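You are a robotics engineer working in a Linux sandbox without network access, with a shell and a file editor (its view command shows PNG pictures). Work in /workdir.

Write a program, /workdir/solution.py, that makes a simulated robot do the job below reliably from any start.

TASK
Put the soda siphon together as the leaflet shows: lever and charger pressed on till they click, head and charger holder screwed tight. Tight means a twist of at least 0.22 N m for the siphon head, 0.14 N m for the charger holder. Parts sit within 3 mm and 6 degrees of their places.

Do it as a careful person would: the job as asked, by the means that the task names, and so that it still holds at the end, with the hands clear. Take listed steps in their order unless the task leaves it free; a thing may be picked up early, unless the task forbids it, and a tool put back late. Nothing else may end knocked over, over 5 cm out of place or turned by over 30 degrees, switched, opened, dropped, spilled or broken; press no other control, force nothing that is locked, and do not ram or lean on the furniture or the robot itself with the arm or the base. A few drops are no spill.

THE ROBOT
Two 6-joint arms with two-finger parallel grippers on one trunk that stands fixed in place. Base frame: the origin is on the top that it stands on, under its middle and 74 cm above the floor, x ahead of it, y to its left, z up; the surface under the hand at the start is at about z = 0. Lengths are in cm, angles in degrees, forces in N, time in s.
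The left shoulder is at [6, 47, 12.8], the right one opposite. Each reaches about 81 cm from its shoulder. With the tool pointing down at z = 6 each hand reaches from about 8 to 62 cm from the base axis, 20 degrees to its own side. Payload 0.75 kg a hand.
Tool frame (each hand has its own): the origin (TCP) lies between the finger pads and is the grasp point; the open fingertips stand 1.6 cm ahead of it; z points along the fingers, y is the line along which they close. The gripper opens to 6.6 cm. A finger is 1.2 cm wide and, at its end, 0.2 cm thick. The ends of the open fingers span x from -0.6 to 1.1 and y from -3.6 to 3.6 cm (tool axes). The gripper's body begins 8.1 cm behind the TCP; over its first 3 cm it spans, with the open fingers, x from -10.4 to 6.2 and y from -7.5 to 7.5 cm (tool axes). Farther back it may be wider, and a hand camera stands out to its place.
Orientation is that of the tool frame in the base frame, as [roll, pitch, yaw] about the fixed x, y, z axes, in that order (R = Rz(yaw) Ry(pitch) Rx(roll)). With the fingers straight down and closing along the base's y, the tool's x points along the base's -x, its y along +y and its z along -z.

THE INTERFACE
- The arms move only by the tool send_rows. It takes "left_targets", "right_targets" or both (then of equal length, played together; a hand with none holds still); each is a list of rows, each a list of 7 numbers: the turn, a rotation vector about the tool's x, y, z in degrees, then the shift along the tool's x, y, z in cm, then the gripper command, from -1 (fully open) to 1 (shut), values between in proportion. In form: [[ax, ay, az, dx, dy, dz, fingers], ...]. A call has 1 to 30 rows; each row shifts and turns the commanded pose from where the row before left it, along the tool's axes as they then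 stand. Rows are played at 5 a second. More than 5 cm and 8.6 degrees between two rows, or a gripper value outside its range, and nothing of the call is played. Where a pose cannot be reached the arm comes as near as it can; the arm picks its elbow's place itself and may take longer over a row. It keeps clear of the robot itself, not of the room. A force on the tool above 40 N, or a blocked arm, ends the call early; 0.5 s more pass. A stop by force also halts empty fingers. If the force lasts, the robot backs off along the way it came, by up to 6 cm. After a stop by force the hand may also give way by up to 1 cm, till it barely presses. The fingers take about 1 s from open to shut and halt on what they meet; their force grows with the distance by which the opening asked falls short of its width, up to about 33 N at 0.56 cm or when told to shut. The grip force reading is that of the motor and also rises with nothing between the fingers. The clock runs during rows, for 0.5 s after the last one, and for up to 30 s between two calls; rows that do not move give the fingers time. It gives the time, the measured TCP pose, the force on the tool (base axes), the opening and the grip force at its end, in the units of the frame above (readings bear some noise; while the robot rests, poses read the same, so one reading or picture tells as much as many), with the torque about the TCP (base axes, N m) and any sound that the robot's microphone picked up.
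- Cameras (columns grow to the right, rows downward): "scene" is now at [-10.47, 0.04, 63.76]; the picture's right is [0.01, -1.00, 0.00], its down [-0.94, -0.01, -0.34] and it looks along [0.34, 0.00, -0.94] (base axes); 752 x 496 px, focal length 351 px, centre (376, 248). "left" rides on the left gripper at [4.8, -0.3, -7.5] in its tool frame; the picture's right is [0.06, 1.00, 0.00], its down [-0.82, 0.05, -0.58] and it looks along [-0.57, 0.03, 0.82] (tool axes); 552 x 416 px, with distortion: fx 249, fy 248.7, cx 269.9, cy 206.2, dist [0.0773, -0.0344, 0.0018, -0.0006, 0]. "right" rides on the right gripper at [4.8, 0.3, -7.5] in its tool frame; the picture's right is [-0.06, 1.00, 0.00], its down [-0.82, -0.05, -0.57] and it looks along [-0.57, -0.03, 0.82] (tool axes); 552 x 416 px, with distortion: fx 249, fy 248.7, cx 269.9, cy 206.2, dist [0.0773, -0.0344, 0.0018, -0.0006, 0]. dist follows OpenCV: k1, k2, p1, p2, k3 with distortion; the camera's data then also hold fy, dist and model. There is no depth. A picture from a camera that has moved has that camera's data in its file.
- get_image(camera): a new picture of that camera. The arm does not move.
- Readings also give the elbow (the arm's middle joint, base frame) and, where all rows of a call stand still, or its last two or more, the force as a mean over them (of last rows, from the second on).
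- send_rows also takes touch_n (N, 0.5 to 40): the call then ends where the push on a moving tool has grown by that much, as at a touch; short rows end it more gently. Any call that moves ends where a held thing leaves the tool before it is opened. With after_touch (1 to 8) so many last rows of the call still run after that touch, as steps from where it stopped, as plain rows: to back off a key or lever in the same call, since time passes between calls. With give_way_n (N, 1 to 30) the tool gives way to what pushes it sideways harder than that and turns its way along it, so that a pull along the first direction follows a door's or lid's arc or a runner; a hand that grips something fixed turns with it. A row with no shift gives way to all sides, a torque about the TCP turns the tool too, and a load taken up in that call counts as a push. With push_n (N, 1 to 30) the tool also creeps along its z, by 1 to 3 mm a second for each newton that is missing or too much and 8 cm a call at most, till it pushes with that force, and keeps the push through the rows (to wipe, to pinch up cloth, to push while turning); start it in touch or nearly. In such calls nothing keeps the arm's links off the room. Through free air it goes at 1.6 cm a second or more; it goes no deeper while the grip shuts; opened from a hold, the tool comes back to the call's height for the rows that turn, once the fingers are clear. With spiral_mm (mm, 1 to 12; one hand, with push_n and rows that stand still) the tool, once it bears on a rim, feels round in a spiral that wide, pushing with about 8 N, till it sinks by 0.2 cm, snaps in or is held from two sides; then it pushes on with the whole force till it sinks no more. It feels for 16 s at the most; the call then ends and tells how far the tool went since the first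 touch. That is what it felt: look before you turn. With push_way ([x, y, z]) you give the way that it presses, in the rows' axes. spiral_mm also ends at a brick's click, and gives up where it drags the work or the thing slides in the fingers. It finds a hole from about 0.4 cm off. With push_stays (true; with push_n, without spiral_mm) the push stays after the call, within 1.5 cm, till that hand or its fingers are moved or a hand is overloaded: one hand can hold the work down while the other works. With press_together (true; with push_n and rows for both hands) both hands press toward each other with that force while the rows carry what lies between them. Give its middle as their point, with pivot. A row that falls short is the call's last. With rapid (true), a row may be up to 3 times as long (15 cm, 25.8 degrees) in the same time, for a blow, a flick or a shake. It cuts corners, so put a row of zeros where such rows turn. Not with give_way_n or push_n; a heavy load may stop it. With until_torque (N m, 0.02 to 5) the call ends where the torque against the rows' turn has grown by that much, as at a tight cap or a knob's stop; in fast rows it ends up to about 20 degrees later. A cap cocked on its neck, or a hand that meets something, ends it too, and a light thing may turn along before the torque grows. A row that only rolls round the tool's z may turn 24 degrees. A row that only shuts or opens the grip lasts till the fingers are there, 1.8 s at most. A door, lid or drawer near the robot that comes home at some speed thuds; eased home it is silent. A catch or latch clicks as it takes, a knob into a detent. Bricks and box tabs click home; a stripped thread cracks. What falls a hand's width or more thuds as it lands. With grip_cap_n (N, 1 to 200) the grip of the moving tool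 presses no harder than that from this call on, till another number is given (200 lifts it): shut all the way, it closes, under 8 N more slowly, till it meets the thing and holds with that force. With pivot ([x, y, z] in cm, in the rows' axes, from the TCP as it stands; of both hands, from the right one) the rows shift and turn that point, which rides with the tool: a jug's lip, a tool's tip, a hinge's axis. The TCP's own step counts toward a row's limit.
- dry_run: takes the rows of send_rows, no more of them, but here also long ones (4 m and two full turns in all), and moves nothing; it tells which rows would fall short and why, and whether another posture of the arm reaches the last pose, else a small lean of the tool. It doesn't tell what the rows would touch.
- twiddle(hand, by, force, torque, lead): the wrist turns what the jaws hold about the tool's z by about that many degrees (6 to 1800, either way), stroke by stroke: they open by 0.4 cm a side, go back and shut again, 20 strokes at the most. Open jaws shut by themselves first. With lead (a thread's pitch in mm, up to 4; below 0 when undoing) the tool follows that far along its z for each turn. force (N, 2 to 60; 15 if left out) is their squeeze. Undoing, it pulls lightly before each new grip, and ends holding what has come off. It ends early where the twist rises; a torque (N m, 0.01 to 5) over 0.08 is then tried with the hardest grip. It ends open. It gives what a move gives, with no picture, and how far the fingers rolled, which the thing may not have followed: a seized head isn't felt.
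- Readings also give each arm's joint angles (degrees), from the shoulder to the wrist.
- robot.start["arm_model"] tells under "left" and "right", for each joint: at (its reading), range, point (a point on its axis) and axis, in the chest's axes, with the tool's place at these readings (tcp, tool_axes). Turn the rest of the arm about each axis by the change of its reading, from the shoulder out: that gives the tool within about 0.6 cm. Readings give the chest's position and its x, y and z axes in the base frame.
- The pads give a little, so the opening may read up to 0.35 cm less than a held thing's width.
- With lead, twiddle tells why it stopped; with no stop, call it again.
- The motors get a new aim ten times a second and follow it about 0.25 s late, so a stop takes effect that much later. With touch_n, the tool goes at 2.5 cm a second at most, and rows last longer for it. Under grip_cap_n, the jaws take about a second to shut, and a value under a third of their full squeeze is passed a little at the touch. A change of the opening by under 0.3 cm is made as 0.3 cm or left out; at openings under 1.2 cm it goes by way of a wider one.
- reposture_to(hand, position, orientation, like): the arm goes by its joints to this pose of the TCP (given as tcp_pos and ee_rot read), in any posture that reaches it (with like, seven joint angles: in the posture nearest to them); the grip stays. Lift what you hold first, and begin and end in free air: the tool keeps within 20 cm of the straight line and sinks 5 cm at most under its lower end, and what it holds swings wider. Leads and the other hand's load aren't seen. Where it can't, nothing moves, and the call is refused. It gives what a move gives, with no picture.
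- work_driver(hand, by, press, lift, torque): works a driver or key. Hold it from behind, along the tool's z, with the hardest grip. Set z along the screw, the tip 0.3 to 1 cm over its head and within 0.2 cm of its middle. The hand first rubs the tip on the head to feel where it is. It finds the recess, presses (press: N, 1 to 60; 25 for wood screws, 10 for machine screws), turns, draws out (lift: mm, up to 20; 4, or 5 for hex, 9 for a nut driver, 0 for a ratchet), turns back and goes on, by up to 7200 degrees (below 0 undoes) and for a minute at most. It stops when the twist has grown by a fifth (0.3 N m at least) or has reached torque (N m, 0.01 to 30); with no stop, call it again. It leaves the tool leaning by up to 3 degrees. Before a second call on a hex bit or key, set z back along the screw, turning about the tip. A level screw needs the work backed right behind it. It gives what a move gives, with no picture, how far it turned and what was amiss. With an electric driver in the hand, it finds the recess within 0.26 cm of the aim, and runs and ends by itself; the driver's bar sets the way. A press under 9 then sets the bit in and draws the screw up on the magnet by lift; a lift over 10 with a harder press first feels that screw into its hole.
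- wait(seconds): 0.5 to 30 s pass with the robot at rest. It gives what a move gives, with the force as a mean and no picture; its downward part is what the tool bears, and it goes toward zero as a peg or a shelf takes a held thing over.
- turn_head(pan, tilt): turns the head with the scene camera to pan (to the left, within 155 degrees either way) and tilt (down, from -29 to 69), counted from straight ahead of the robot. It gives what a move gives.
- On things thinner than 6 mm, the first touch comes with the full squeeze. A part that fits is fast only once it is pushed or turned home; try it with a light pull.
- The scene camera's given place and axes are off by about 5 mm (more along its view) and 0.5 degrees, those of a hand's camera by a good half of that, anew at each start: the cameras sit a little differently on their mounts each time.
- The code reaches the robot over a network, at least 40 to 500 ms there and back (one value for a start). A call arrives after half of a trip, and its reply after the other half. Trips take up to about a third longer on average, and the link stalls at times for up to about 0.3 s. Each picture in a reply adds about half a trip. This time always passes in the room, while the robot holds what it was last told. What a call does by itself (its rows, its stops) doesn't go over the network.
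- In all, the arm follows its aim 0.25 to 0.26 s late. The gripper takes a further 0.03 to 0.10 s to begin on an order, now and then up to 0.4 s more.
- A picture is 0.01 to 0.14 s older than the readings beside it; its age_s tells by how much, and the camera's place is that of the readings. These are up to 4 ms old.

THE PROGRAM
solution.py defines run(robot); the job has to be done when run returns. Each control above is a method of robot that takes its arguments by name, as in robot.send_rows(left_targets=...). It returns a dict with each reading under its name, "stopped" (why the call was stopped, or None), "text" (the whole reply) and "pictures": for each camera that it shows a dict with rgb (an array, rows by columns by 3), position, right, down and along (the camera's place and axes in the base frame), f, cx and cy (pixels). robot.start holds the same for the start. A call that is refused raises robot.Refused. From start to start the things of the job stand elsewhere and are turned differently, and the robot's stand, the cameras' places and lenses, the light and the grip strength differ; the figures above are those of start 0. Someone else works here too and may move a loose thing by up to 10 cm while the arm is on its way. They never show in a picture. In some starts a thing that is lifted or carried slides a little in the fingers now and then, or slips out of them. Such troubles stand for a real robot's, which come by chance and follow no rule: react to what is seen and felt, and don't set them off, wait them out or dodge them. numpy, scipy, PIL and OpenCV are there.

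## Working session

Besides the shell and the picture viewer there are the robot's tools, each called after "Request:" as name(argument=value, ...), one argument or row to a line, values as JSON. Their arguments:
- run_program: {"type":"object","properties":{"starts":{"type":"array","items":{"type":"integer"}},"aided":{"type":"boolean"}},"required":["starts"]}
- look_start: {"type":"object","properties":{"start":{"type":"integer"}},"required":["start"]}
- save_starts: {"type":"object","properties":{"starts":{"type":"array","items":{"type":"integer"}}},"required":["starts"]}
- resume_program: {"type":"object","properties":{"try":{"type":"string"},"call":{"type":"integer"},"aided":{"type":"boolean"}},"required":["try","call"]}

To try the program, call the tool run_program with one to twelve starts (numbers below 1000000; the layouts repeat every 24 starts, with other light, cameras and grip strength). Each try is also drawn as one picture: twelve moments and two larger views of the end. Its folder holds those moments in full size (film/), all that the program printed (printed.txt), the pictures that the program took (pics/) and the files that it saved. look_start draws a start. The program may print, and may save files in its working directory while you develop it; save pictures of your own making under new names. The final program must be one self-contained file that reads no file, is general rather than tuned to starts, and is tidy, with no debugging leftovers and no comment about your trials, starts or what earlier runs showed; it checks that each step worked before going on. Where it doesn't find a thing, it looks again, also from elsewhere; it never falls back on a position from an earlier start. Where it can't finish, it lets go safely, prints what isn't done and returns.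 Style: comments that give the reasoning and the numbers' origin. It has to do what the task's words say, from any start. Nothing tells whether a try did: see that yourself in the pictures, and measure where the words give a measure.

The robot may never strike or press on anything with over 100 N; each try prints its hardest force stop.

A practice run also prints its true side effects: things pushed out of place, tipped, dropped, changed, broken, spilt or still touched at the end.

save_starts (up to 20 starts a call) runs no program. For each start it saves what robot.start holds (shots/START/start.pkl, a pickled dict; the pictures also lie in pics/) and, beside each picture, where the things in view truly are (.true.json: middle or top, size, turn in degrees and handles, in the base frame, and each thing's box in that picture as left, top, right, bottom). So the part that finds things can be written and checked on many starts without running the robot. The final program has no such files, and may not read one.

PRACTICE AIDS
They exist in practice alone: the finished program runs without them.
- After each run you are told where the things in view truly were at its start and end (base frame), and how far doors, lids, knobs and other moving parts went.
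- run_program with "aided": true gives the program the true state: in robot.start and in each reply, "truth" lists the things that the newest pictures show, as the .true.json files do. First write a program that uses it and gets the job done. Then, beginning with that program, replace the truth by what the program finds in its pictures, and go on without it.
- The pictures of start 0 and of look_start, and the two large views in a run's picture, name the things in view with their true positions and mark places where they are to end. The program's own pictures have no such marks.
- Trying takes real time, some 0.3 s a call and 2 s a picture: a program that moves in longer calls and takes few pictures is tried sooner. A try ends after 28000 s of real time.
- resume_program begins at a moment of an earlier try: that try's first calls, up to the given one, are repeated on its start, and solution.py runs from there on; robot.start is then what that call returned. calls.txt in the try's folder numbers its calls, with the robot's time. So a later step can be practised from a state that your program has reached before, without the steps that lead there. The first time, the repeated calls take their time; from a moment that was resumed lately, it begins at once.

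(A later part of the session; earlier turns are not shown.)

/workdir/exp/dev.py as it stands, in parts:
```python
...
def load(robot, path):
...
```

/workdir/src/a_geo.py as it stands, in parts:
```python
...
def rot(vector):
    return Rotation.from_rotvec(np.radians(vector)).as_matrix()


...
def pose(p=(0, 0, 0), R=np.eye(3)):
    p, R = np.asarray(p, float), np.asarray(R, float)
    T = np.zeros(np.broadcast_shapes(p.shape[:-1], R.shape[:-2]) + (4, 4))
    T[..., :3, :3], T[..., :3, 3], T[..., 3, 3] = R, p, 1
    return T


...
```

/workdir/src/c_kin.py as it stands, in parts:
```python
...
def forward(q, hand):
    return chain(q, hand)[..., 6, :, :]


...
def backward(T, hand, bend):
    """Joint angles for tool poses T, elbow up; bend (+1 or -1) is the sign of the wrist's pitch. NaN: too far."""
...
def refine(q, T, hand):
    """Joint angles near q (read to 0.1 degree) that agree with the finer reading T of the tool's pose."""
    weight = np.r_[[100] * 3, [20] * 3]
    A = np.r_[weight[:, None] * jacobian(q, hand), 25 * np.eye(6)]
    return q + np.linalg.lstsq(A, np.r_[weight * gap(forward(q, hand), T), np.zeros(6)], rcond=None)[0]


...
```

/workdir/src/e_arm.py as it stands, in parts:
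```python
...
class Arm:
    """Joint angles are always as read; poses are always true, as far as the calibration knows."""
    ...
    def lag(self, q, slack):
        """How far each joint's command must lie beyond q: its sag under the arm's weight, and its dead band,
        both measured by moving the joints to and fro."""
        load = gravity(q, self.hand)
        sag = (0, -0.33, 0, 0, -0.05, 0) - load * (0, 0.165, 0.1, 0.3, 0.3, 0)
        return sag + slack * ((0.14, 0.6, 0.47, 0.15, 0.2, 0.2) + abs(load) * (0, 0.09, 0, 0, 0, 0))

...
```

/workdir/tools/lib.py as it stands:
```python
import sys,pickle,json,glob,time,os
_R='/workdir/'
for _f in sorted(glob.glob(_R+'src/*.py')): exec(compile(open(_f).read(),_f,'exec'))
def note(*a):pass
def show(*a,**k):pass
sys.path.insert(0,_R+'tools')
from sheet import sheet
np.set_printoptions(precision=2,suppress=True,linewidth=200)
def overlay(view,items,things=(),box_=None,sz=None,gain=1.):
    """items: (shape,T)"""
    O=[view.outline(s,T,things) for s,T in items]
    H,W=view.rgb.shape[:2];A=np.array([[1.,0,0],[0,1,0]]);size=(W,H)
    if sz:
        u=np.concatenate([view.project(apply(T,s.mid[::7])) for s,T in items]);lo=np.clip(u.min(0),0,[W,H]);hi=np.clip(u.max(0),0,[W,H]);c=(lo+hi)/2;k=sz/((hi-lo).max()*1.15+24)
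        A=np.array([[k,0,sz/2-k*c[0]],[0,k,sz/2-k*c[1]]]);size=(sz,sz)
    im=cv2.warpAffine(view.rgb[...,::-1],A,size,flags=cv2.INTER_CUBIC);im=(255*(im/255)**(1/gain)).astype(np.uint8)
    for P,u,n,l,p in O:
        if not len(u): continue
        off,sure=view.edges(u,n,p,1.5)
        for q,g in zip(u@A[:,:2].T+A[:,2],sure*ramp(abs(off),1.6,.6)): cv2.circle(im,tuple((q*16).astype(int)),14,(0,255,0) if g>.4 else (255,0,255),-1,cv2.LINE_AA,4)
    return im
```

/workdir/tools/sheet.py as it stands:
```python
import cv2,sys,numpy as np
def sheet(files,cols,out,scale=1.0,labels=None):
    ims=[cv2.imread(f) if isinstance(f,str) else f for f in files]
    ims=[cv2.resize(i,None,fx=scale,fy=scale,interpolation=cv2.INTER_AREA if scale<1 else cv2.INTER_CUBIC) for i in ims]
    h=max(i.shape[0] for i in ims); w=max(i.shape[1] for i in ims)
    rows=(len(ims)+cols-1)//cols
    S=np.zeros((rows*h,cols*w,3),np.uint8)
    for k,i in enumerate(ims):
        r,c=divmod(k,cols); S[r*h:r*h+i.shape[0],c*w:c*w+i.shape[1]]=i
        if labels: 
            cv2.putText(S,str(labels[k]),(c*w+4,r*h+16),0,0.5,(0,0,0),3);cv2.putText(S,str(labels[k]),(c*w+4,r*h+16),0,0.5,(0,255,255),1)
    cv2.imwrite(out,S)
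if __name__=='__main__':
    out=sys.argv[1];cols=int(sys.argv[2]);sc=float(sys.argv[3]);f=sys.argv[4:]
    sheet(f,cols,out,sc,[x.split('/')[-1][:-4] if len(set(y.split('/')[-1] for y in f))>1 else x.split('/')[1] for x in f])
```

View /workdir/view/s.png

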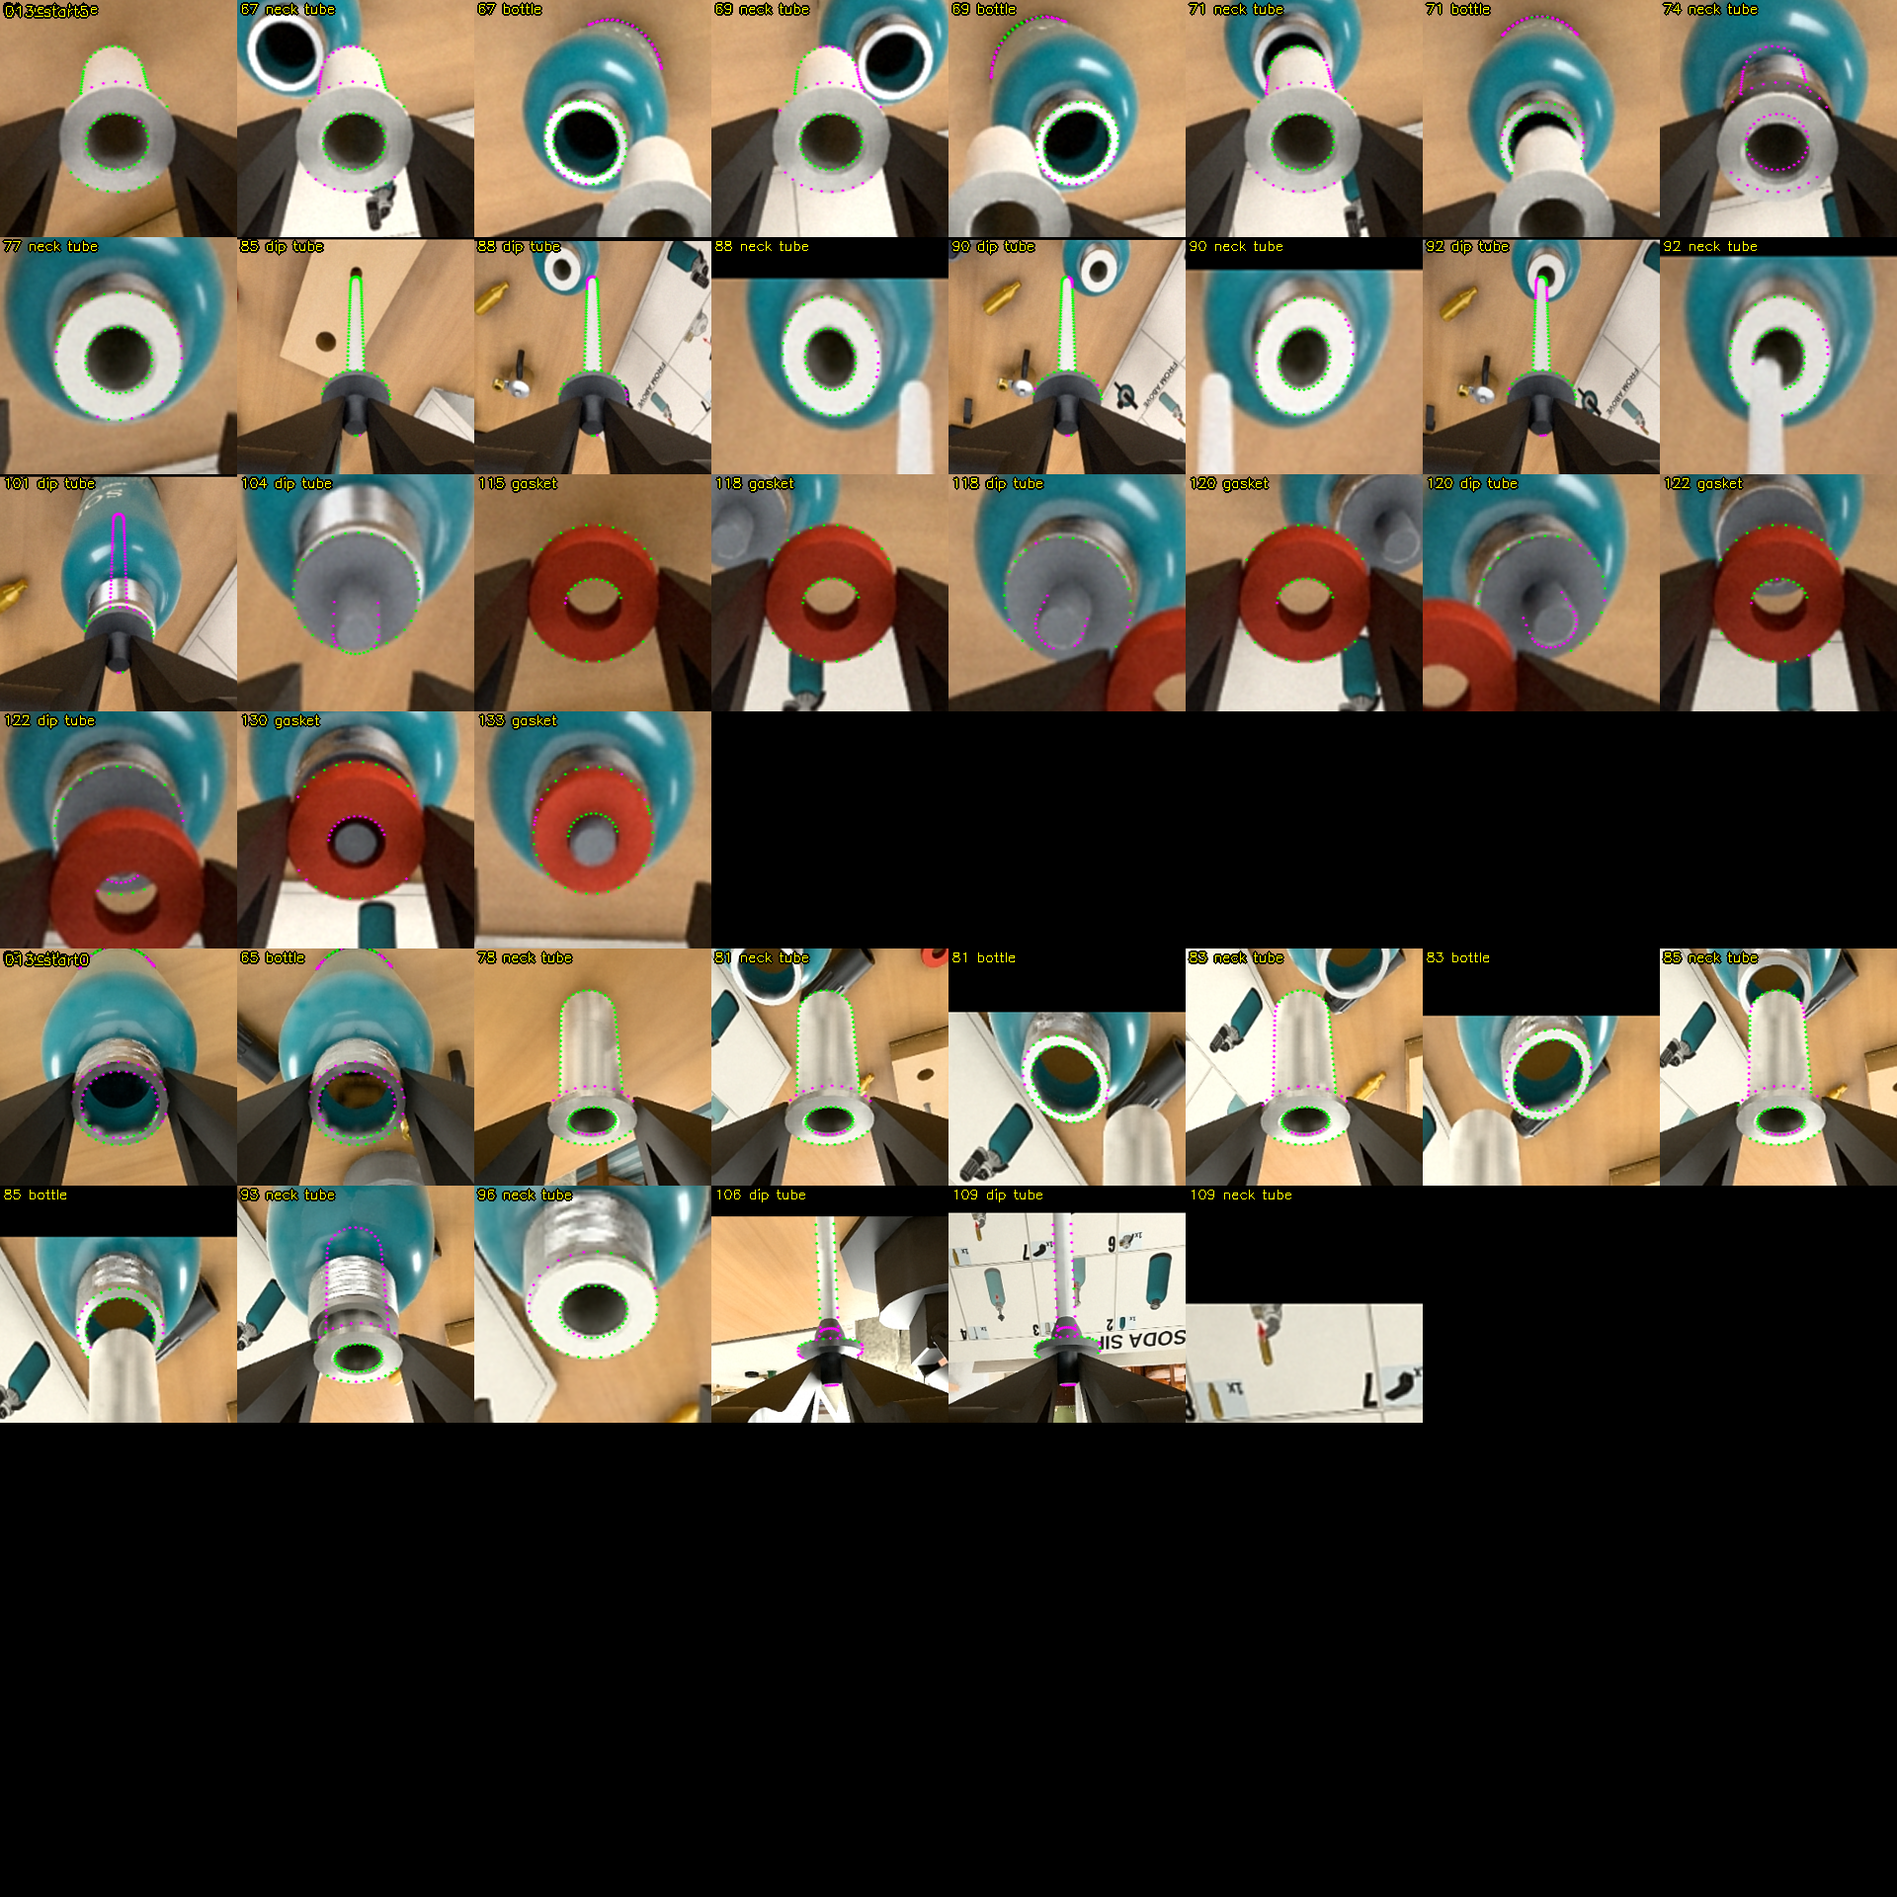

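```bash
cd /workdir; cat > tools/servo.py <<'E'
import sys;sys.path.insert(0,'/workdir/tools')
from lib import *
def trace(path,h):
    """true commanded joints (integrated rows) and readings after each call"""
    C=pickle.load(open(path,'rb'));r=C[0][2];out=[]
    def rd(r): return refine(np.delete(r[h+'_joint angles'],2),pose(r[h+'_tcp_pos'],Rotation.from_euler('xyz',r[h+'_ee_rot'],degrees=True).as_matrix()),h)
    A=type('A',(),{'hand':h});q=rd(r);qc=q+Arm.lag(A,q,0);T=forward(qc,h)
    for i,(n,k,r) in enumerate(C[1:],1):
        if n=='send_rows' and h+'_targets' in k:
            path=[]
            for row in k[h+'_targets']:
                T=T@pose(row[3:6],rot(row[:3]));qc=min((backward(T,h,b) for b in(1,-1)),key=lambda x:abs(x-qc).max());path.append(qc)
            out.append((i,np.array(path),rd(r),r))
    return out
if __name__=='__main__':
    h=sys.argv[2];O=trace(sys.argv[1]+'/calls.pkl',h);A=type('A',(),{'hand':h});a,b=map(int,sys.argv[3:5])
    for p,(i,path,q,r) in zip(O,O[1:]):
        if a<=i<=b: print(i,len(path),'dcmd',path[-1]-p[1][-1],'dq',q-p[2],'lag',path[-1]-q-Arm.lag(A,q,0),'band',(Arm.lag(A,q,1)-Arm.lag(A,q,0))[1].round(2))
E
python3 tools/servo.py runs/013_start5 left 66 132
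```

```text
66 5 dcmd [-1.74 -7.23  8.66  0.29 -3.1  -2.27] dq [-1.61 -5.    7.7  -0.02 -2.79 -2.1 ] lag [-0.15 -1.53  0.78  0.1  -0.32 -0.07] band 1.12
68 7 dcmd [  3.39  12.66 -17.54   0.39   6.27   3.83] dq [  2.98  10.78 -17.09   0.64   6.04   3.8 ] lag [ 0.25  0.49  0.31 -0.14 -0.09 -0.04] band 1.2
70 5 dcmd [-1.56 -8.41 13.16 -0.88 -6.27 -2.01] dq [-1.45 -6.5  12.56 -0.65 -5.75 -2.19] lag [ 0.14 -1.49  0.92 -0.37 -0.61  0.14] band 1.15
72 5 dcmd [ 0.47  0.73  1.7  -0.19 -1.67  0.72] dq [ 0.39 -0.11  2.   -0.42 -1.99  0.83] lag [ 0.21 -0.65  0.63 -0.13 -0.29  0.03] band 1.15
73 15 dcmd [-0.33  1.53  8.52  0.42 -8.38 -0.64] dq [-0.22  0.44  8.42  0.37 -8.32 -0.71] lag [ 0.11  0.44  0.72 -0.08 -0.36  0.11] band 1.16
75 4 dcmd [ 0.06 -0.69 -0.51  0.05  0.17 -0.1 ] dq [ 0.03 -0.09  0.03 -0.04 -0.08  0.08] lag [ 0.14 -0.16  0.19  0.01 -0.1  -0.06] band 1.16
76 6 dcmd [-0.1   1.19 -8.27 -0.07  7.84  0.08] dq [ 0.06  0.48 -8.39  0.02  8.12  0.03] lag [-0.02  0.55  0.31 -0.08 -0.38 -0.01] band 1.16
78 16 dcmd [-10.51 -57.09  60.52   2.47 -19.37 -70.84] dq [ -9.97 -56.52  60.36   2.24 -19.46 -70.04] lag [-0.56 -0.88  0.48  0.13 -0.23 -0.8 ] band 0.68
80 5 dcmd [ 0.02  3.68  4.5  -0.35 -6.72 -0.34] dq [-0.68  2.4   4.46  0.07 -6.56 -1.36] lag [ 0.14  0.42  0.53 -0.3  -0.4   0.21] band 0.7
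82 4 dcmd [ 0.99  1.86  2.95 -0.06 -4.95  1.09] dq [ 1.02  1.73  2.77 -0.19 -4.59  0.98] lag [ 0.11  0.58  0.7  -0.17 -0.75  0.33] band 0.71
83 4 dcmd [-0.13 -0.76 -0.55  0.11  0.37 -0.24] dq [ 0.2  -0.01  0.06 -0.1  -0.1   0.31] lag [-0.21 -0.17  0.1   0.04 -0.28 -0.23] band 0.71
84 7 dcmd [ 0.31 -1.76 -7.08 -0.4   7.79  0.89] dq [ 0.39 -0.87 -6.78 -0.41  7.5   1.09] lag [-0.29 -1.06 -0.2   0.06  0.01 -0.42] band 0.71
86 17 dcmd [ 10.01  48.09 -76.07  -2.    29.18  10.15] dq [  9.59  47.02 -75.81  -1.62  28.91   9.52] lag [ 0.13  0.73 -0.49 -0.32  0.28  0.2 ] band 1.1
87 5 dcmd [-3.88  0.33 -0.86  1.09  0.57 -3.56] dq [-3.69  0.32 -1.01  0.62  0.67 -3.33] lag [-0.07  0.74 -0.34  0.15  0.17 -0.03] band 1.1
89 7 dcmd [ 7.57 -0.81  0.89 -2.3  -0.9   6.97] dq [ 7.05 -0.5   0.6  -1.73 -0.58  6.63] lag [ 0.45  0.42 -0.05 -0.41 -0.15  0.31] band 1.1
91 5 dcmd [-3.77 -3.02  5.54  1.27 -3.23 -3.72] dq [-3.24 -0.96  4.23  1.02 -2.6  -3.33] lag [-0.08 -1.64  1.27 -0.17 -0.78 -0.08] band 1.09
93 5 dcmd [-0.12 -0.99  3.12 -0.33 -2.25 -0.05] dq [-0.2  -1.51  4.27 -0.07 -3.01 -0.29] lag [-0.01 -1.13  0.13 -0.42 -0.02  0.16] band 1.09
94 4 dcmd [ 0.03  2.39 -1.43 -0.01  0.7   0.53] dq [ 0.02  0.32 -0.6  -0.29  0.59  0.32] lag [ 0.01  0.94 -0.7  -0.14  0.09  0.37] band 1.09
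95 4 dcmd [ 0.01  0.02 -0.12  0.46 -0.3  -0.27] dq [ 0.01  0.05 -0.1   0.28 -0.29 -0.01] lag [ 0.01  0.91 -0.73  0.04  0.09  0.11] band 1.09
96 4 dcmd [-0.02 -0.32 -0.06 -0.02  0.35 -0.23] dq [-0.01  0.01 -0.1  -0.   -0.01 -0.01] lag [-0.    0.58 -0.68  0.02  0.45 -0.11] band 1.09
97 4 dcmd [ 0.01 -0.46 -0.   -0.01  0.13 -0.04] dq [-0.02 -0.02 -0.32 -0.01  0.6  -0.01] lag [ 0.03  0.14 -0.36  0.02 -0.03 -0.14] band 1.09
98 4 dcmd [ 0.06 -0.2   1.13  0.01 -0.64 -0.03] dq [ 0.01 -0.01  0.65  0.11 -0.75  0.02] lag [ 0.08 -0.05  0.12 -0.08  0.08 -0.19] band 1.09
99 30 dcmd [ -0.16  -3.54  28.14  -0.14 -24.34  -0.14] dq [ -0.1   -4.06  27.54  -0.09 -23.93  -0.41] lag [ 0.02  0.44  0.74 -0.13 -0.33  0.08] band 1.07
100 12 dcmd [-0.03  1.05  3.58 -0.03 -3.97 -0.03] dq [-0.    0.74  3.99 -0.01 -4.13  0.02] lag [-0.01  0.75  0.33 -0.15 -0.16  0.04] band 1.08
102 4 dcmd [ 0.21 -1.07 -0.43  0.07  0.28  0.08] dq [ 0.08 -0.04  0.02 -0.01  0.03 -0.01] lag [ 0.13 -0.28 -0.11 -0.08  0.09  0.13] band 1.08
103 6 dcmd [-0.07 -3.55 -4.52 -0.1   6.79 -0.05] dq [-0.03 -2.61 -4.16 -0.    6.56 -0.  ] lag [ 0.09 -1.26 -0.47 -0.17  0.32  0.08] band 1.06
105 16 dcmd [ 17.33 -12.06  44.66  -0.52 -16.54  78.1 ] dq [ 17.28 -12.79  43.74  -0.42 -16.06  78.09] lag [ 0.13 -0.85  0.38 -0.26 -0.23  0.1 ] band 0.88
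107 5 dcmd [-0.48  6.22  2.76  0.16 -7.18 -0.72] dq [-0.06  5.01  2.69  0.21 -7.43 -0.59] lag [-0.29  0.4   0.43 -0.31  0.02 -0.04] band 0.9
109 4 dcmd [-0.09  2.78  1.67 -0.2  -4.58  0.58] dq [-0.53  2.79  1.47 -0.01 -4.09  0.01] lag [ 0.15  0.41  0.62 -0.51 -0.48  0.54] band 0.91
110 4 dcmd [ 0.53 -1.94  0.13 -0.09 -0.24  0.17] dq [ 0.11 -0.45  0.14  0.   -0.31 -0.09] lag [ 0.57 -1.08  0.61 -0.6  -0.41  0.8 ] band 0.91
111 4 dcmd [ 0.16  1.98  0.04 -0.08 -0.06  0.21] dq [ 0.39  0.13  0.34 -0.5  -0.33  0.78] lag [ 0.33  0.77  0.3  -0.18 -0.13  0.24] band 0.91
112 4 dcmd [-0.25  0.07 -1.11  0.52  0.54 -0.65] dq [-0.05  0.19 -0.41  0.5   0.16 -0.5 ] lag [ 0.14  0.65 -0.4  -0.16  0.26  0.08] band 0.91
113 4 dcmd [ 0.07 -0.88  0.42 -0.1  -0.23  0.17] dq [-0.02 -0.01 -0.04  0.02  0.01  0.03] lag [ 0.23 -0.22  0.06 -0.27  0.02  0.23] band 0.91
114 5 dcmd [ 0.03 -3.79 -2.    0.04  4.57  0.04] dq [ 0.02 -3.09 -1.62  0.08  4.49 -0.03] lag [ 0.24 -0.94 -0.3  -0.32  0.1   0.3 ] band 0.9
116 19 dcmd [-17.53  22.91 -65.77   0.49  44.58  -2.82] dq [-17.36  21.68 -65.6    0.27  44.4   -2.38] lag [ 0.07  0.74 -0.4  -0.09  0.28 -0.14] band 1.15
117 5 dcmd [-0.87 -7.66  8.65 -0.11 -2.76 -0.89] dq [-1.   -5.45  7.75  0.13 -2.41 -0.99] lag [ 0.2  -1.56  0.5  -0.33 -0.07 -0.04] band 1.11
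119 7 dcmd [  1.64  13.65 -18.51   0.53   6.66   1.83] dq [  1.38  11.44 -17.53   0.12   6.34   1.38] lag [ 0.46  0.81 -0.48  0.07  0.25  0.4 ] band 1.2
121 5 dcmd [-0.97 -8.52 13.03  0.1  -6.37 -1.12] dq [-0.71 -6.47 12.31  0.36 -6.02 -0.72] lag [ 0.2  -1.32  0.23 -0.18 -0.1   0.01] band 1.15
123 5 dcmd [ 0.18  1.5   1.58 -0.54 -1.65  0.21] dq [ 0.06 -0.05  1.46 -0.39 -1.65  0.02] lag [ 0.32  0.23  0.35 -0.33 -0.1   0.2 ] band 1.15
124 4 dcmd [0.07 0.94 0.01 0.22 0.02 0.15] dq [ 0.14  0.52  0.03 -0.01 -0.03  0.18] lag [ 0.25  0.66  0.34 -0.11 -0.04  0.17] band 1.15
125 4 dcmd [-0.23 -2.5  -0.1   0.19  0.13 -0.35] dq [-0.09 -0.52 -0.05  0.33  0.33 -0.1 ] lag [ 0.12 -1.33  0.28 -0.25 -0.24 -0.08] band 1.15
126 4 dcmd [-0.03  2.42  0.08 -0.44 -0.29 -0.02] dq [-0.15  0.14 -0.06 -0.22  0.03 -0.08] lag [ 0.24  0.95  0.43 -0.46 -0.56 -0.02] band 1.15
127 4 dcmd [ 0.32  0.03  0.05 -0.01 -0.19  0.16] dq [ 0.11  0.16  0.05 -0.32 -0.15 -0.1 ] lag [ 0.45  0.82  0.43 -0.16 -0.6   0.24] band 1.15
128 4 dcmd [ 0.06 -1.78  0.06  0.47 -0.12  0.36] dq [ 0.08 -0.02  0.26  0.12 -0.36  0.09] lag [ 0.43 -0.94  0.23  0.2  -0.37  0.51] band 1.15
129 6 dcmd [-0.15 -0.64  2.79  0.11 -2.84 -0.  ] dq [ 0.03 -0.46  2.58  0.29 -2.74  0.08] lag [ 0.26 -1.13  0.45  0.01 -0.46  0.42] band 1.15
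131 4 dcmd [ 0.07  0.8  -0.59 -0.06  0.21 -0.13] dq [ 0.04 -0.04  0.05  0.01 -0.23  0.02] lag [ 0.29 -0.29 -0.2  -0.05 -0.01  0.27] band 1.15
132 6 dcmd [-0.16  1.36 -8.5   0.04  7.77  0.13] dq [ 0.08  0.36 -8.15  0.11  7.42  0.43] lag [ 0.06  0.7  -0.55 -0.12  0.34 -0.02] band 1.15
```

```bash
cd /workdir && ls && wc -l src/*.py exp/*.py tools/*.py && cat src/a_geo.py src/b_shape.py src/c_kin.py
```

```text
__pycache__
exp
pics
runs
shots
solution.py
src
start0
tools
view
    64 src/a_geo.py
   119 src/b_shape.py
    93 src/c_kin.py
   116 src/d_body.py
   235 src/e_arm.py
   213 src/f_view.py
   121 src/g_find.py
    91 src/h_calib.py
    69 src/i_grasp.py
    95 src/j_cell.py
    93 src/k_hand.py
    82 src/l_job.py
    57 exp/arm0.py
    83 exp/b2.py
    45 exp/base.py
    81 exp/dev.py
    12 exp/m1.py
    10 exp/rec.py
    13 exp/survey.py
    97 tools/ba.py
    19 tools/cal5.py
    72 tools/epi.py
    44 tools/gauge.py
    43 tools/geo.py
    39 tools/grip.py
    16 tools/idp.py
    19 tools/idq.py
    44 tools/kinfit.py
    23 tools/lag.py
    17 tools/lag2.py
    21 tools/lib.py
    35 tools/lin.py
    28 tools/lin2.py
    33 tools/mock.py
    16 tools/plot.py
    25 tools/replay.py
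    18 tools/servo.py
    44 tools/shapes0.py
    57 tools/shapes1.py
    15 tools/sheet.py
    44 tools/t_find.py
    15 tools/t_leaf.py
    25 tools/t_plan.py
     7 tools/tab.py
  2508 total
from collections import namedtuple

import cv2
import numpy as np
from scipy.sparse.csgraph import dijkstra
from scipy.spatial.transform import Rotation

# ---------------------------------------------------------------- geometry
# Lengths are in cm and angles in degrees; a pose is a 4 x 4 matrix.

X, Y, Z = np.eye(3)
SIDE = {"left": 1, "right": -1}
OTHER = {"left": "right", "right": "left"}
inv = np.linalg.inv
norm = np.linalg.norm


def unit(v):
    return v / (norm(v, axis=-1, keepdims=True) + 1e-12)


def rot(vector):
    return Rotation.from_rotvec(np.radians(vector)).as_matrix()


def rotvec(R):
    return np.degrees(Rotation.from_matrix(R).as_rotvec())


def pose(p=(0, 0, 0), R=np.eye(3)):
    p, R = np.asarray(p, float), np.asarray(R, float)
    T = np.zeros(np.broadcast_shapes(p.shape[:-1], R.shape[:-2]) + (4, 4))
    T[..., :3, :3], T[..., :3, 3], T[..., 3, 3] = R, p, 1
    return T


def turn(vector):
    return pose(R=rot(vector))


def apply(T, points):
    return points @ np.swapaxes(T[..., :3, :3], -1, -2) + (T[:3, 3] if T.ndim == 2 else T[..., None, :3, 3])


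def nudge(T, step):
    """T shifted by step[:3] and turned about its own origin by step[3:], both in the outer axes."""
    return pose(T[:3, 3] + step[:3], rot(step[3:]) @ T[:3, :3])


def gap(A, B):
    """The step that nudges A onto B."""
    return np.r_[B[:3, 3] - A[:3, 3], rotvec(B[:3, :3] @ A[:3, :3].T)]


def wrap(angle):
    return (angle + 180) % 360 - 180


def heading(v):
    return np.degrees(np.arctan2(v[..., 1], v[..., 0]))


def angle_between(a, b):
    return np.degrees(np.arccos(np.clip((unit(a) * unit(b)).sum(-1), -1, 1)))


# ---------------------------------------------------------------- shapes

class Shape:
    """A surface made of skins, each a stack of rings with one paint for every band between two rings."""

    def __init__(self, *skins, grain=0.25):
        quads, paints, edges = [], [], []
        for rings, paint in skins:
            after = np.roll(rings, -1, axis=1)
            bands, sides = len(rings) - 1, rings.shape[1]
            face = len(paints) + np.arange(bands * sides).reshape(bands, sides)
            quads += list(np.stack([rings[:-1], after[:-1], after[1:], rings[1:]], 2).reshape(-1, 4, 3))
            paints += list(np.repeat(paint.split() * (bands if " " not in paint else 1), sides))
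            edges += zip(rings[1:-1].reshape(-1, 3), after[1:-1].reshape(-1, 3), face[1:].ravel(), face[:-1].ravel())
            edges += zip(rings[:-1].reshape(-1, 3), rings[1:].reshape(-1, 3),
                         np.roll(face, 1, axis=1).ravel(), face.ravel())
        self.quads, self.paint = np.array(quads), np.array(paints)
        self.normals = unit(np.cross(self.quads[:, 2] - self.quads[:, 0], self.quads[:, 3] - self.quads[:, 1]))
        # Every edge is cut into short pieces; each knows the faces to its left and to its right.
        a, b, left, right = map(np.array, zip(*edges))
        count = np.maximum(1, np.round(norm(b - a, axis=1) / grain)).astype(int)
        which = np.repeat(np.arange(len(a)), count)
        along = np.concatenate([(np.arange(n) + 0.5) / n for n in count])[:, None]
        self.mid = a[which] + along * (b - a)[which]
        self.run = ((b - a) / count[:, None])[which]
        self.left, self.right = left[which], right[which]
        corners = self.quads.reshape(-1, 3)
        self.centre = (corners.min(0) + corners.max(0)) / 2
        self.radius = norm(corners - self.centre, axis=1).max()

    def facing(self, eye):
        return ((eye - self.quads[:, 0]) * self.normals).sum(1) > 0

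    def hides(self, eye, points, slack=0.12):
        """Which points lie behind this shape as seen from eye (all in the shape's own frame)."""
        front = self.facing(eye)
        quads, rays = self.quads[front] - eye, points - eye
        inside = np.ones((len(rays), len(quads)), bool)
        for k in range(4):
            inside &= rays @ np.cross(quads[:, k], quads[:, (k + 1) % 4]).T <= 1e-9
        i, j = np.nonzero(inside)
        normals = self.normals[front][j]
        share = (quads[j, 0] * normals).sum(1) / np.minimum((rays[i] * normals).sum(1), -1e-9)
        hidden = np.zeros(len(rays), bool)
        hidden[i[(share > 0) & ((1 - share) * norm(rays[i], axis=1) > slack)]] = True
        return hidden

    def outline(self, eye):
        """The visible edge pieces: place, run, outward direction, paint inside and paint outside ("" if unknown)."""
        front = self.facing(eye)
        a, b = front[self.left], front[self.right]
        pick = np.nonzero((a != b) | (a & b & (self.paint[self.left] != self.paint[self.right])))[0]
        mid, a, b = self.mid[pick], a[pick], b[pick]
        run = self.run[pick] * np.where(a, 1, -1)[:, None]
        out = unit(np.cross(run, eye - mid))
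        inner = self.paint[np.where(a, self.left[pick], self.right[pick])]
        outer = np.where(a & b, self.paint[self.right[pick]], "")
        seen = ~self.hides(eye, mid + 0.02 * out * (outer == "")[:, None])
        return mid[seen], run[seen], out[seen], inner[seen], outer[seen]


def lathe(profile, paint, at=(0, 0, 0), sides=32):
    """A skin of revolution; the profile (radius, height) runs from the bottom outward, up, and inward."""
    r, z = np.array(profile, float).T[:, :, None]
    a = np.arange(sides) * 2 * np.pi / sides
    r = r * (1 + 0.33 * (np.pi / sides) ** 2)  # the polygon's mean radius is the circle's
    return np.stack([r * np.cos(a), r * np.sin(a), z + 0 * a], -1) + at, paint


def sweep(path, section, paint):
    """A skin with closed ends along a path in the y-z plane; section holds (along x, across) for its corners."""
    path = np.array(path, float)
    ways = unit(np.diff(path, axis=0))
    across = np.cross(unit(np.r_[ways[:1], ways[:-1] + ways[1:], ways[-1:]]), X)
    section = np.array(section, float)
    rings = path[:, None] + section[:, :1] * X + section[:, 1:] * across[:, None]
    return np.r_[rings[:1] * 0 + path[0], rings, rings[:1] * 0 + path[-1]], paint


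def oblong(a, b):
    return np.array([(1, -1), (1, 1), (-1, 1), (-1, -1)]) * (a / 2, b / 2)


def box(size, foot, paint):
    return sweep([foot, np.add(foot, size[2] * Z)], oblong(*size[:2]), paint)


def hoop(radius, sides=12):
    a = np.arange(sides) * 2 * np.pi / sides
    return radius * np.c_[np.cos(a), np.sin(a)]


# The parts as measured in close pictures, each upright as it is in the finished siphon, origin under its axis.
# Faces painted "any" mirror their surroundings or lie in shade; their edges are not looked for.
SOCKET = 3.42
SHAPES = {
    "bottle": Shape(lathe([(0, 0), (3.1, 0), (3.1, 0.9), (3, 0.9), (3, 11), (2.93, 11.95), (2.49, 13), (1.41, 13.55),
                           (1.41, 15.4), (1.13, 15.4), (1.13, 12), (0, 12)],
                          "any black any any any any any any white any any"), grain=0.3),
    "neck tube": Shape(lathe([(0.74, 0), (1.02, 0), (1.02, 4.6), (1.4, 4.6), (1.4, 4.8), (0.74, 4.8), (0.74, 0)],
                             "pale pale pale white white any")),
    "dip tube": Shape(lathe([(0, 0), (0.39, 0), (0.39, 13), (0.65, 13.75), (1.39, 13.75), (1.39, 13.95), (0.48, 13.95),
                             (0.48, 15.3), (0, 15.3)], "pale pale grey grey grey grey grey grey"), grain=0.4),
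    "gasket": Shape(lathe([(0.56, 0), (1.34, 0), (1.34, 0.8), (0.56, 0.8), (0.56, 0)], "red")),
    "head": Shape(lathe([(0, 0), (2.05, 0), (2.05, 2.4), (1.82, 4.3), (1, 4.5), (0, 4.6)], "any any any white white"),
                  lathe([(0, 2.6), (1.15, 2.6), (1.15, 3.6), (0.94, 3.6), (0.94, 4.67), (0.54, 4.67), (0.54, 3.6),
                         (0, 3.6)], "any any any gold gold any any", SOCKET * X, 24),
                  box((1, 1.5, 1), (2.2, 0, 2.6), "any"), box((0.78, 0.78, 1.1), (0, 0, 4.4), "any"),
                  sweep([(0, -1.7, 3.46), (0, -4.15, 3.39), (0, -5.47, 1.33)], hoop(0.53), "black")),
    "lever": Shape(box((1.57, 1.57, 1.04), (0, 0, 0), "black"), box((1.55, 2.02, 0.6), (0, 0.25, 1.04), "black"),
                   sweep([(0, 1.1, 1.47), (0, 5.22, 0.28)], oblong(1.38, 0.44), "black")),
    "charger": Shape(lathe([(0, 0), (0.42, 0), (0.42, 1.05), (0.88, 2.06), (0.88, 6.05), (0.64, 6.35), (0, 6.5)],
                           "gold", sides=24)),
    "holder": Shape(lathe([(0, 6), (1, 6), (1, 0), (1.34, 0), (1.34, 6.5), (1.1, 6.92), (0, 7)], "black", sides=24)),
    "block": Shape(box((19, 7, 3), (0, 0, 0), "any any birch"), grain=0.5),
    "leaflet": Shape(sweep([(0, 0, 0.1), (0, 15, 26.2)], oblong(42, 0.3), "paper"), grain=1.5),
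}


# ---------------------------------------------------------------- kinematics
# The chain and the joints' ranges are those of robot.start["arm_model"], without its dummy third joint.

LOW = np.array([-175, -104, 2, -175, -105, -175.0])
HIGH = np.array([175, 70, 178, 175, 126, 175.0])
AXES = np.array([-Z, Y, Y, -Z, Y, -Z])                 # of the left arm; the right one mirrors those along z
LINKS = np.array([(0, 0, 0), (6, 0, 30), (0, 0, 30), (0, 0, 0), (0, 0, 0), (0, 0, 20.0)])
MASSES = ((1, 0.79, (2, 0, 20.6)), (2, 0.32, (0, 0, 10.6)), (2, 0.41, (0, 0, 25.1)),
          (4, 0.12, (0, 0, 4.7)), (5, 0.55, (-0.8, 0, 10.5)))  # link, kg, place: typical of an arm of this size
DOWN = np.diag([-1.0, 1, -1])


def shoulder(hand):
    return np.array([6, 47 * SIDE[hand], 12.8])


def joint_axes(hand):
    return AXES * (1, 1, SIDE[hand])


def spin(axis, angle):
    """Rotation matrices about one unit axis, for an array of angles."""
    K = np.cross(np.eye(3), axis)
    a = np.radians(angle)[..., None, None]
    return np.eye(3) + np.sin(a) * K + (1 - np.cos(a)) * (K @ K)


def chain(q, hand):
    """Poses of the six links, each at its joint, and of the tool, for joint angles q (..., 6)."""
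    R, p, out = np.eye(3), shoulder(hand), []
    for k, axis in enumerate(joint_axes(hand)):
        R = R @ spin(axis, q[..., k])
        out.append(pose(p, R))
        p = p + R @ LINKS[k]
    return np.stack(out + [pose(p, R)], -3)


def forward(q, hand):
    return chain(q, hand)[..., 6, :, :]


def lever_arms(q, hand):
    """The joints' axes, and the places of the links, in the base frame."""
    links = chain(q, hand)
    return np.einsum("...kij,kj->...ki", links[..., :6, :3, :3], joint_axes(hand)), links


def jacobian(q, hand):
    """Shift (cm) and turn (degrees) of the tool for one degree of each joint."""
    axes, links = lever_arms(q, hand)
    return np.c_[np.radians(np.cross(axes, links[6, :3, 3] - links[:6, :3, 3])), axes].T


def gravity(q, hand):
    """The torque (N m) that the arm's own weight puts on each joint."""
    axes, links = lever_arms(q, hand)
    torque = np.zeros(q.shape)
    for k, mass, place in MASSES:
        arm = (links[..., k, :3, :] @ np.r_[place, 1])[..., None, :] - links[..., :k + 1, :3, 3]
        torque[..., :k + 1] += (axes[..., :k + 1, :] * np.cross(arm, -0.0981 * mass * Z)).sum(-1)
    return torque


def backward(T, hand, bend):
    """Joint angles for tool poses T, elbow up; bend (+1 or -1) is the sign of the wrist's pitch. NaN: too far."""
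    s, R = SIDE[hand], T[..., :3, :3]
    wrist = T[..., :3, 3] - LINKS[5, 2] * R[..., 2] - shoulder(hand)
    upper, fore, kink = norm(LINKS[1]), LINKS[2, 2], np.arctan2(LINKS[1, 0], LINKS[1, 2])
    cos = ((wrist ** 2).sum(-1) - upper ** 2 - fore ** 2) / (2 * upper * fore)
    fold = np.arccos(np.where(abs(cos) < 1, cos, np.nan))
    lean = (np.arctan2(norm(wrist[..., :2], axis=-1), wrist[..., 2])
            - np.arctan2(fore * np.sin(fold), upper + fore * np.cos(fold)))
    q2, q3 = np.degrees(lean - kink), np.degrees(fold + kink)
    W = np.swapaxes(spin(Z, heading(wrist)) @ spin(Y, q2 + q3), -1, -2) @ R
    q4 = np.degrees(np.arctan2(bend * W[..., 1, 2], bend * W[..., 0, 2]))
    q5 = bend * np.degrees(np.arccos(np.clip(W[..., 2, 2], -1, 1)))
    q6 = np.degrees(np.arctan2(bend * W[..., 2, 1], -bend * W[..., 2, 0]))
    return np.stack([-s * heading(wrist), q2, q3, -s * q4, q5, -s * q6], -1)


def refine(q, T, hand):
    """Joint angles near q (read to 0.1 degree) that agree with the finer reading T of the tool's pose."""
    weight = np.r_[[100] * 3, [20] * 3]
    A = np.r_[weight[:, None] * jacobian(q, hand), 25 * np.eye(6)]
    return q + np.linalg.lstsq(A, np.r_[weight * gap(forward(q, hand), T), np.zeros(6)], rcond=None)[0]


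def aimed(azimuth, tilt, roll=0):
    """Tool axes: straight down, then tilted toward the azimuth with the camera underneath, then rolled."""
    azimuth, tilt, roll = np.broadcast_arrays(azimuth, tilt, roll)
    return spin(Z, azimuth) @ spin(Y, -tilt) @ DOWN @ spin(Z, roll)
```

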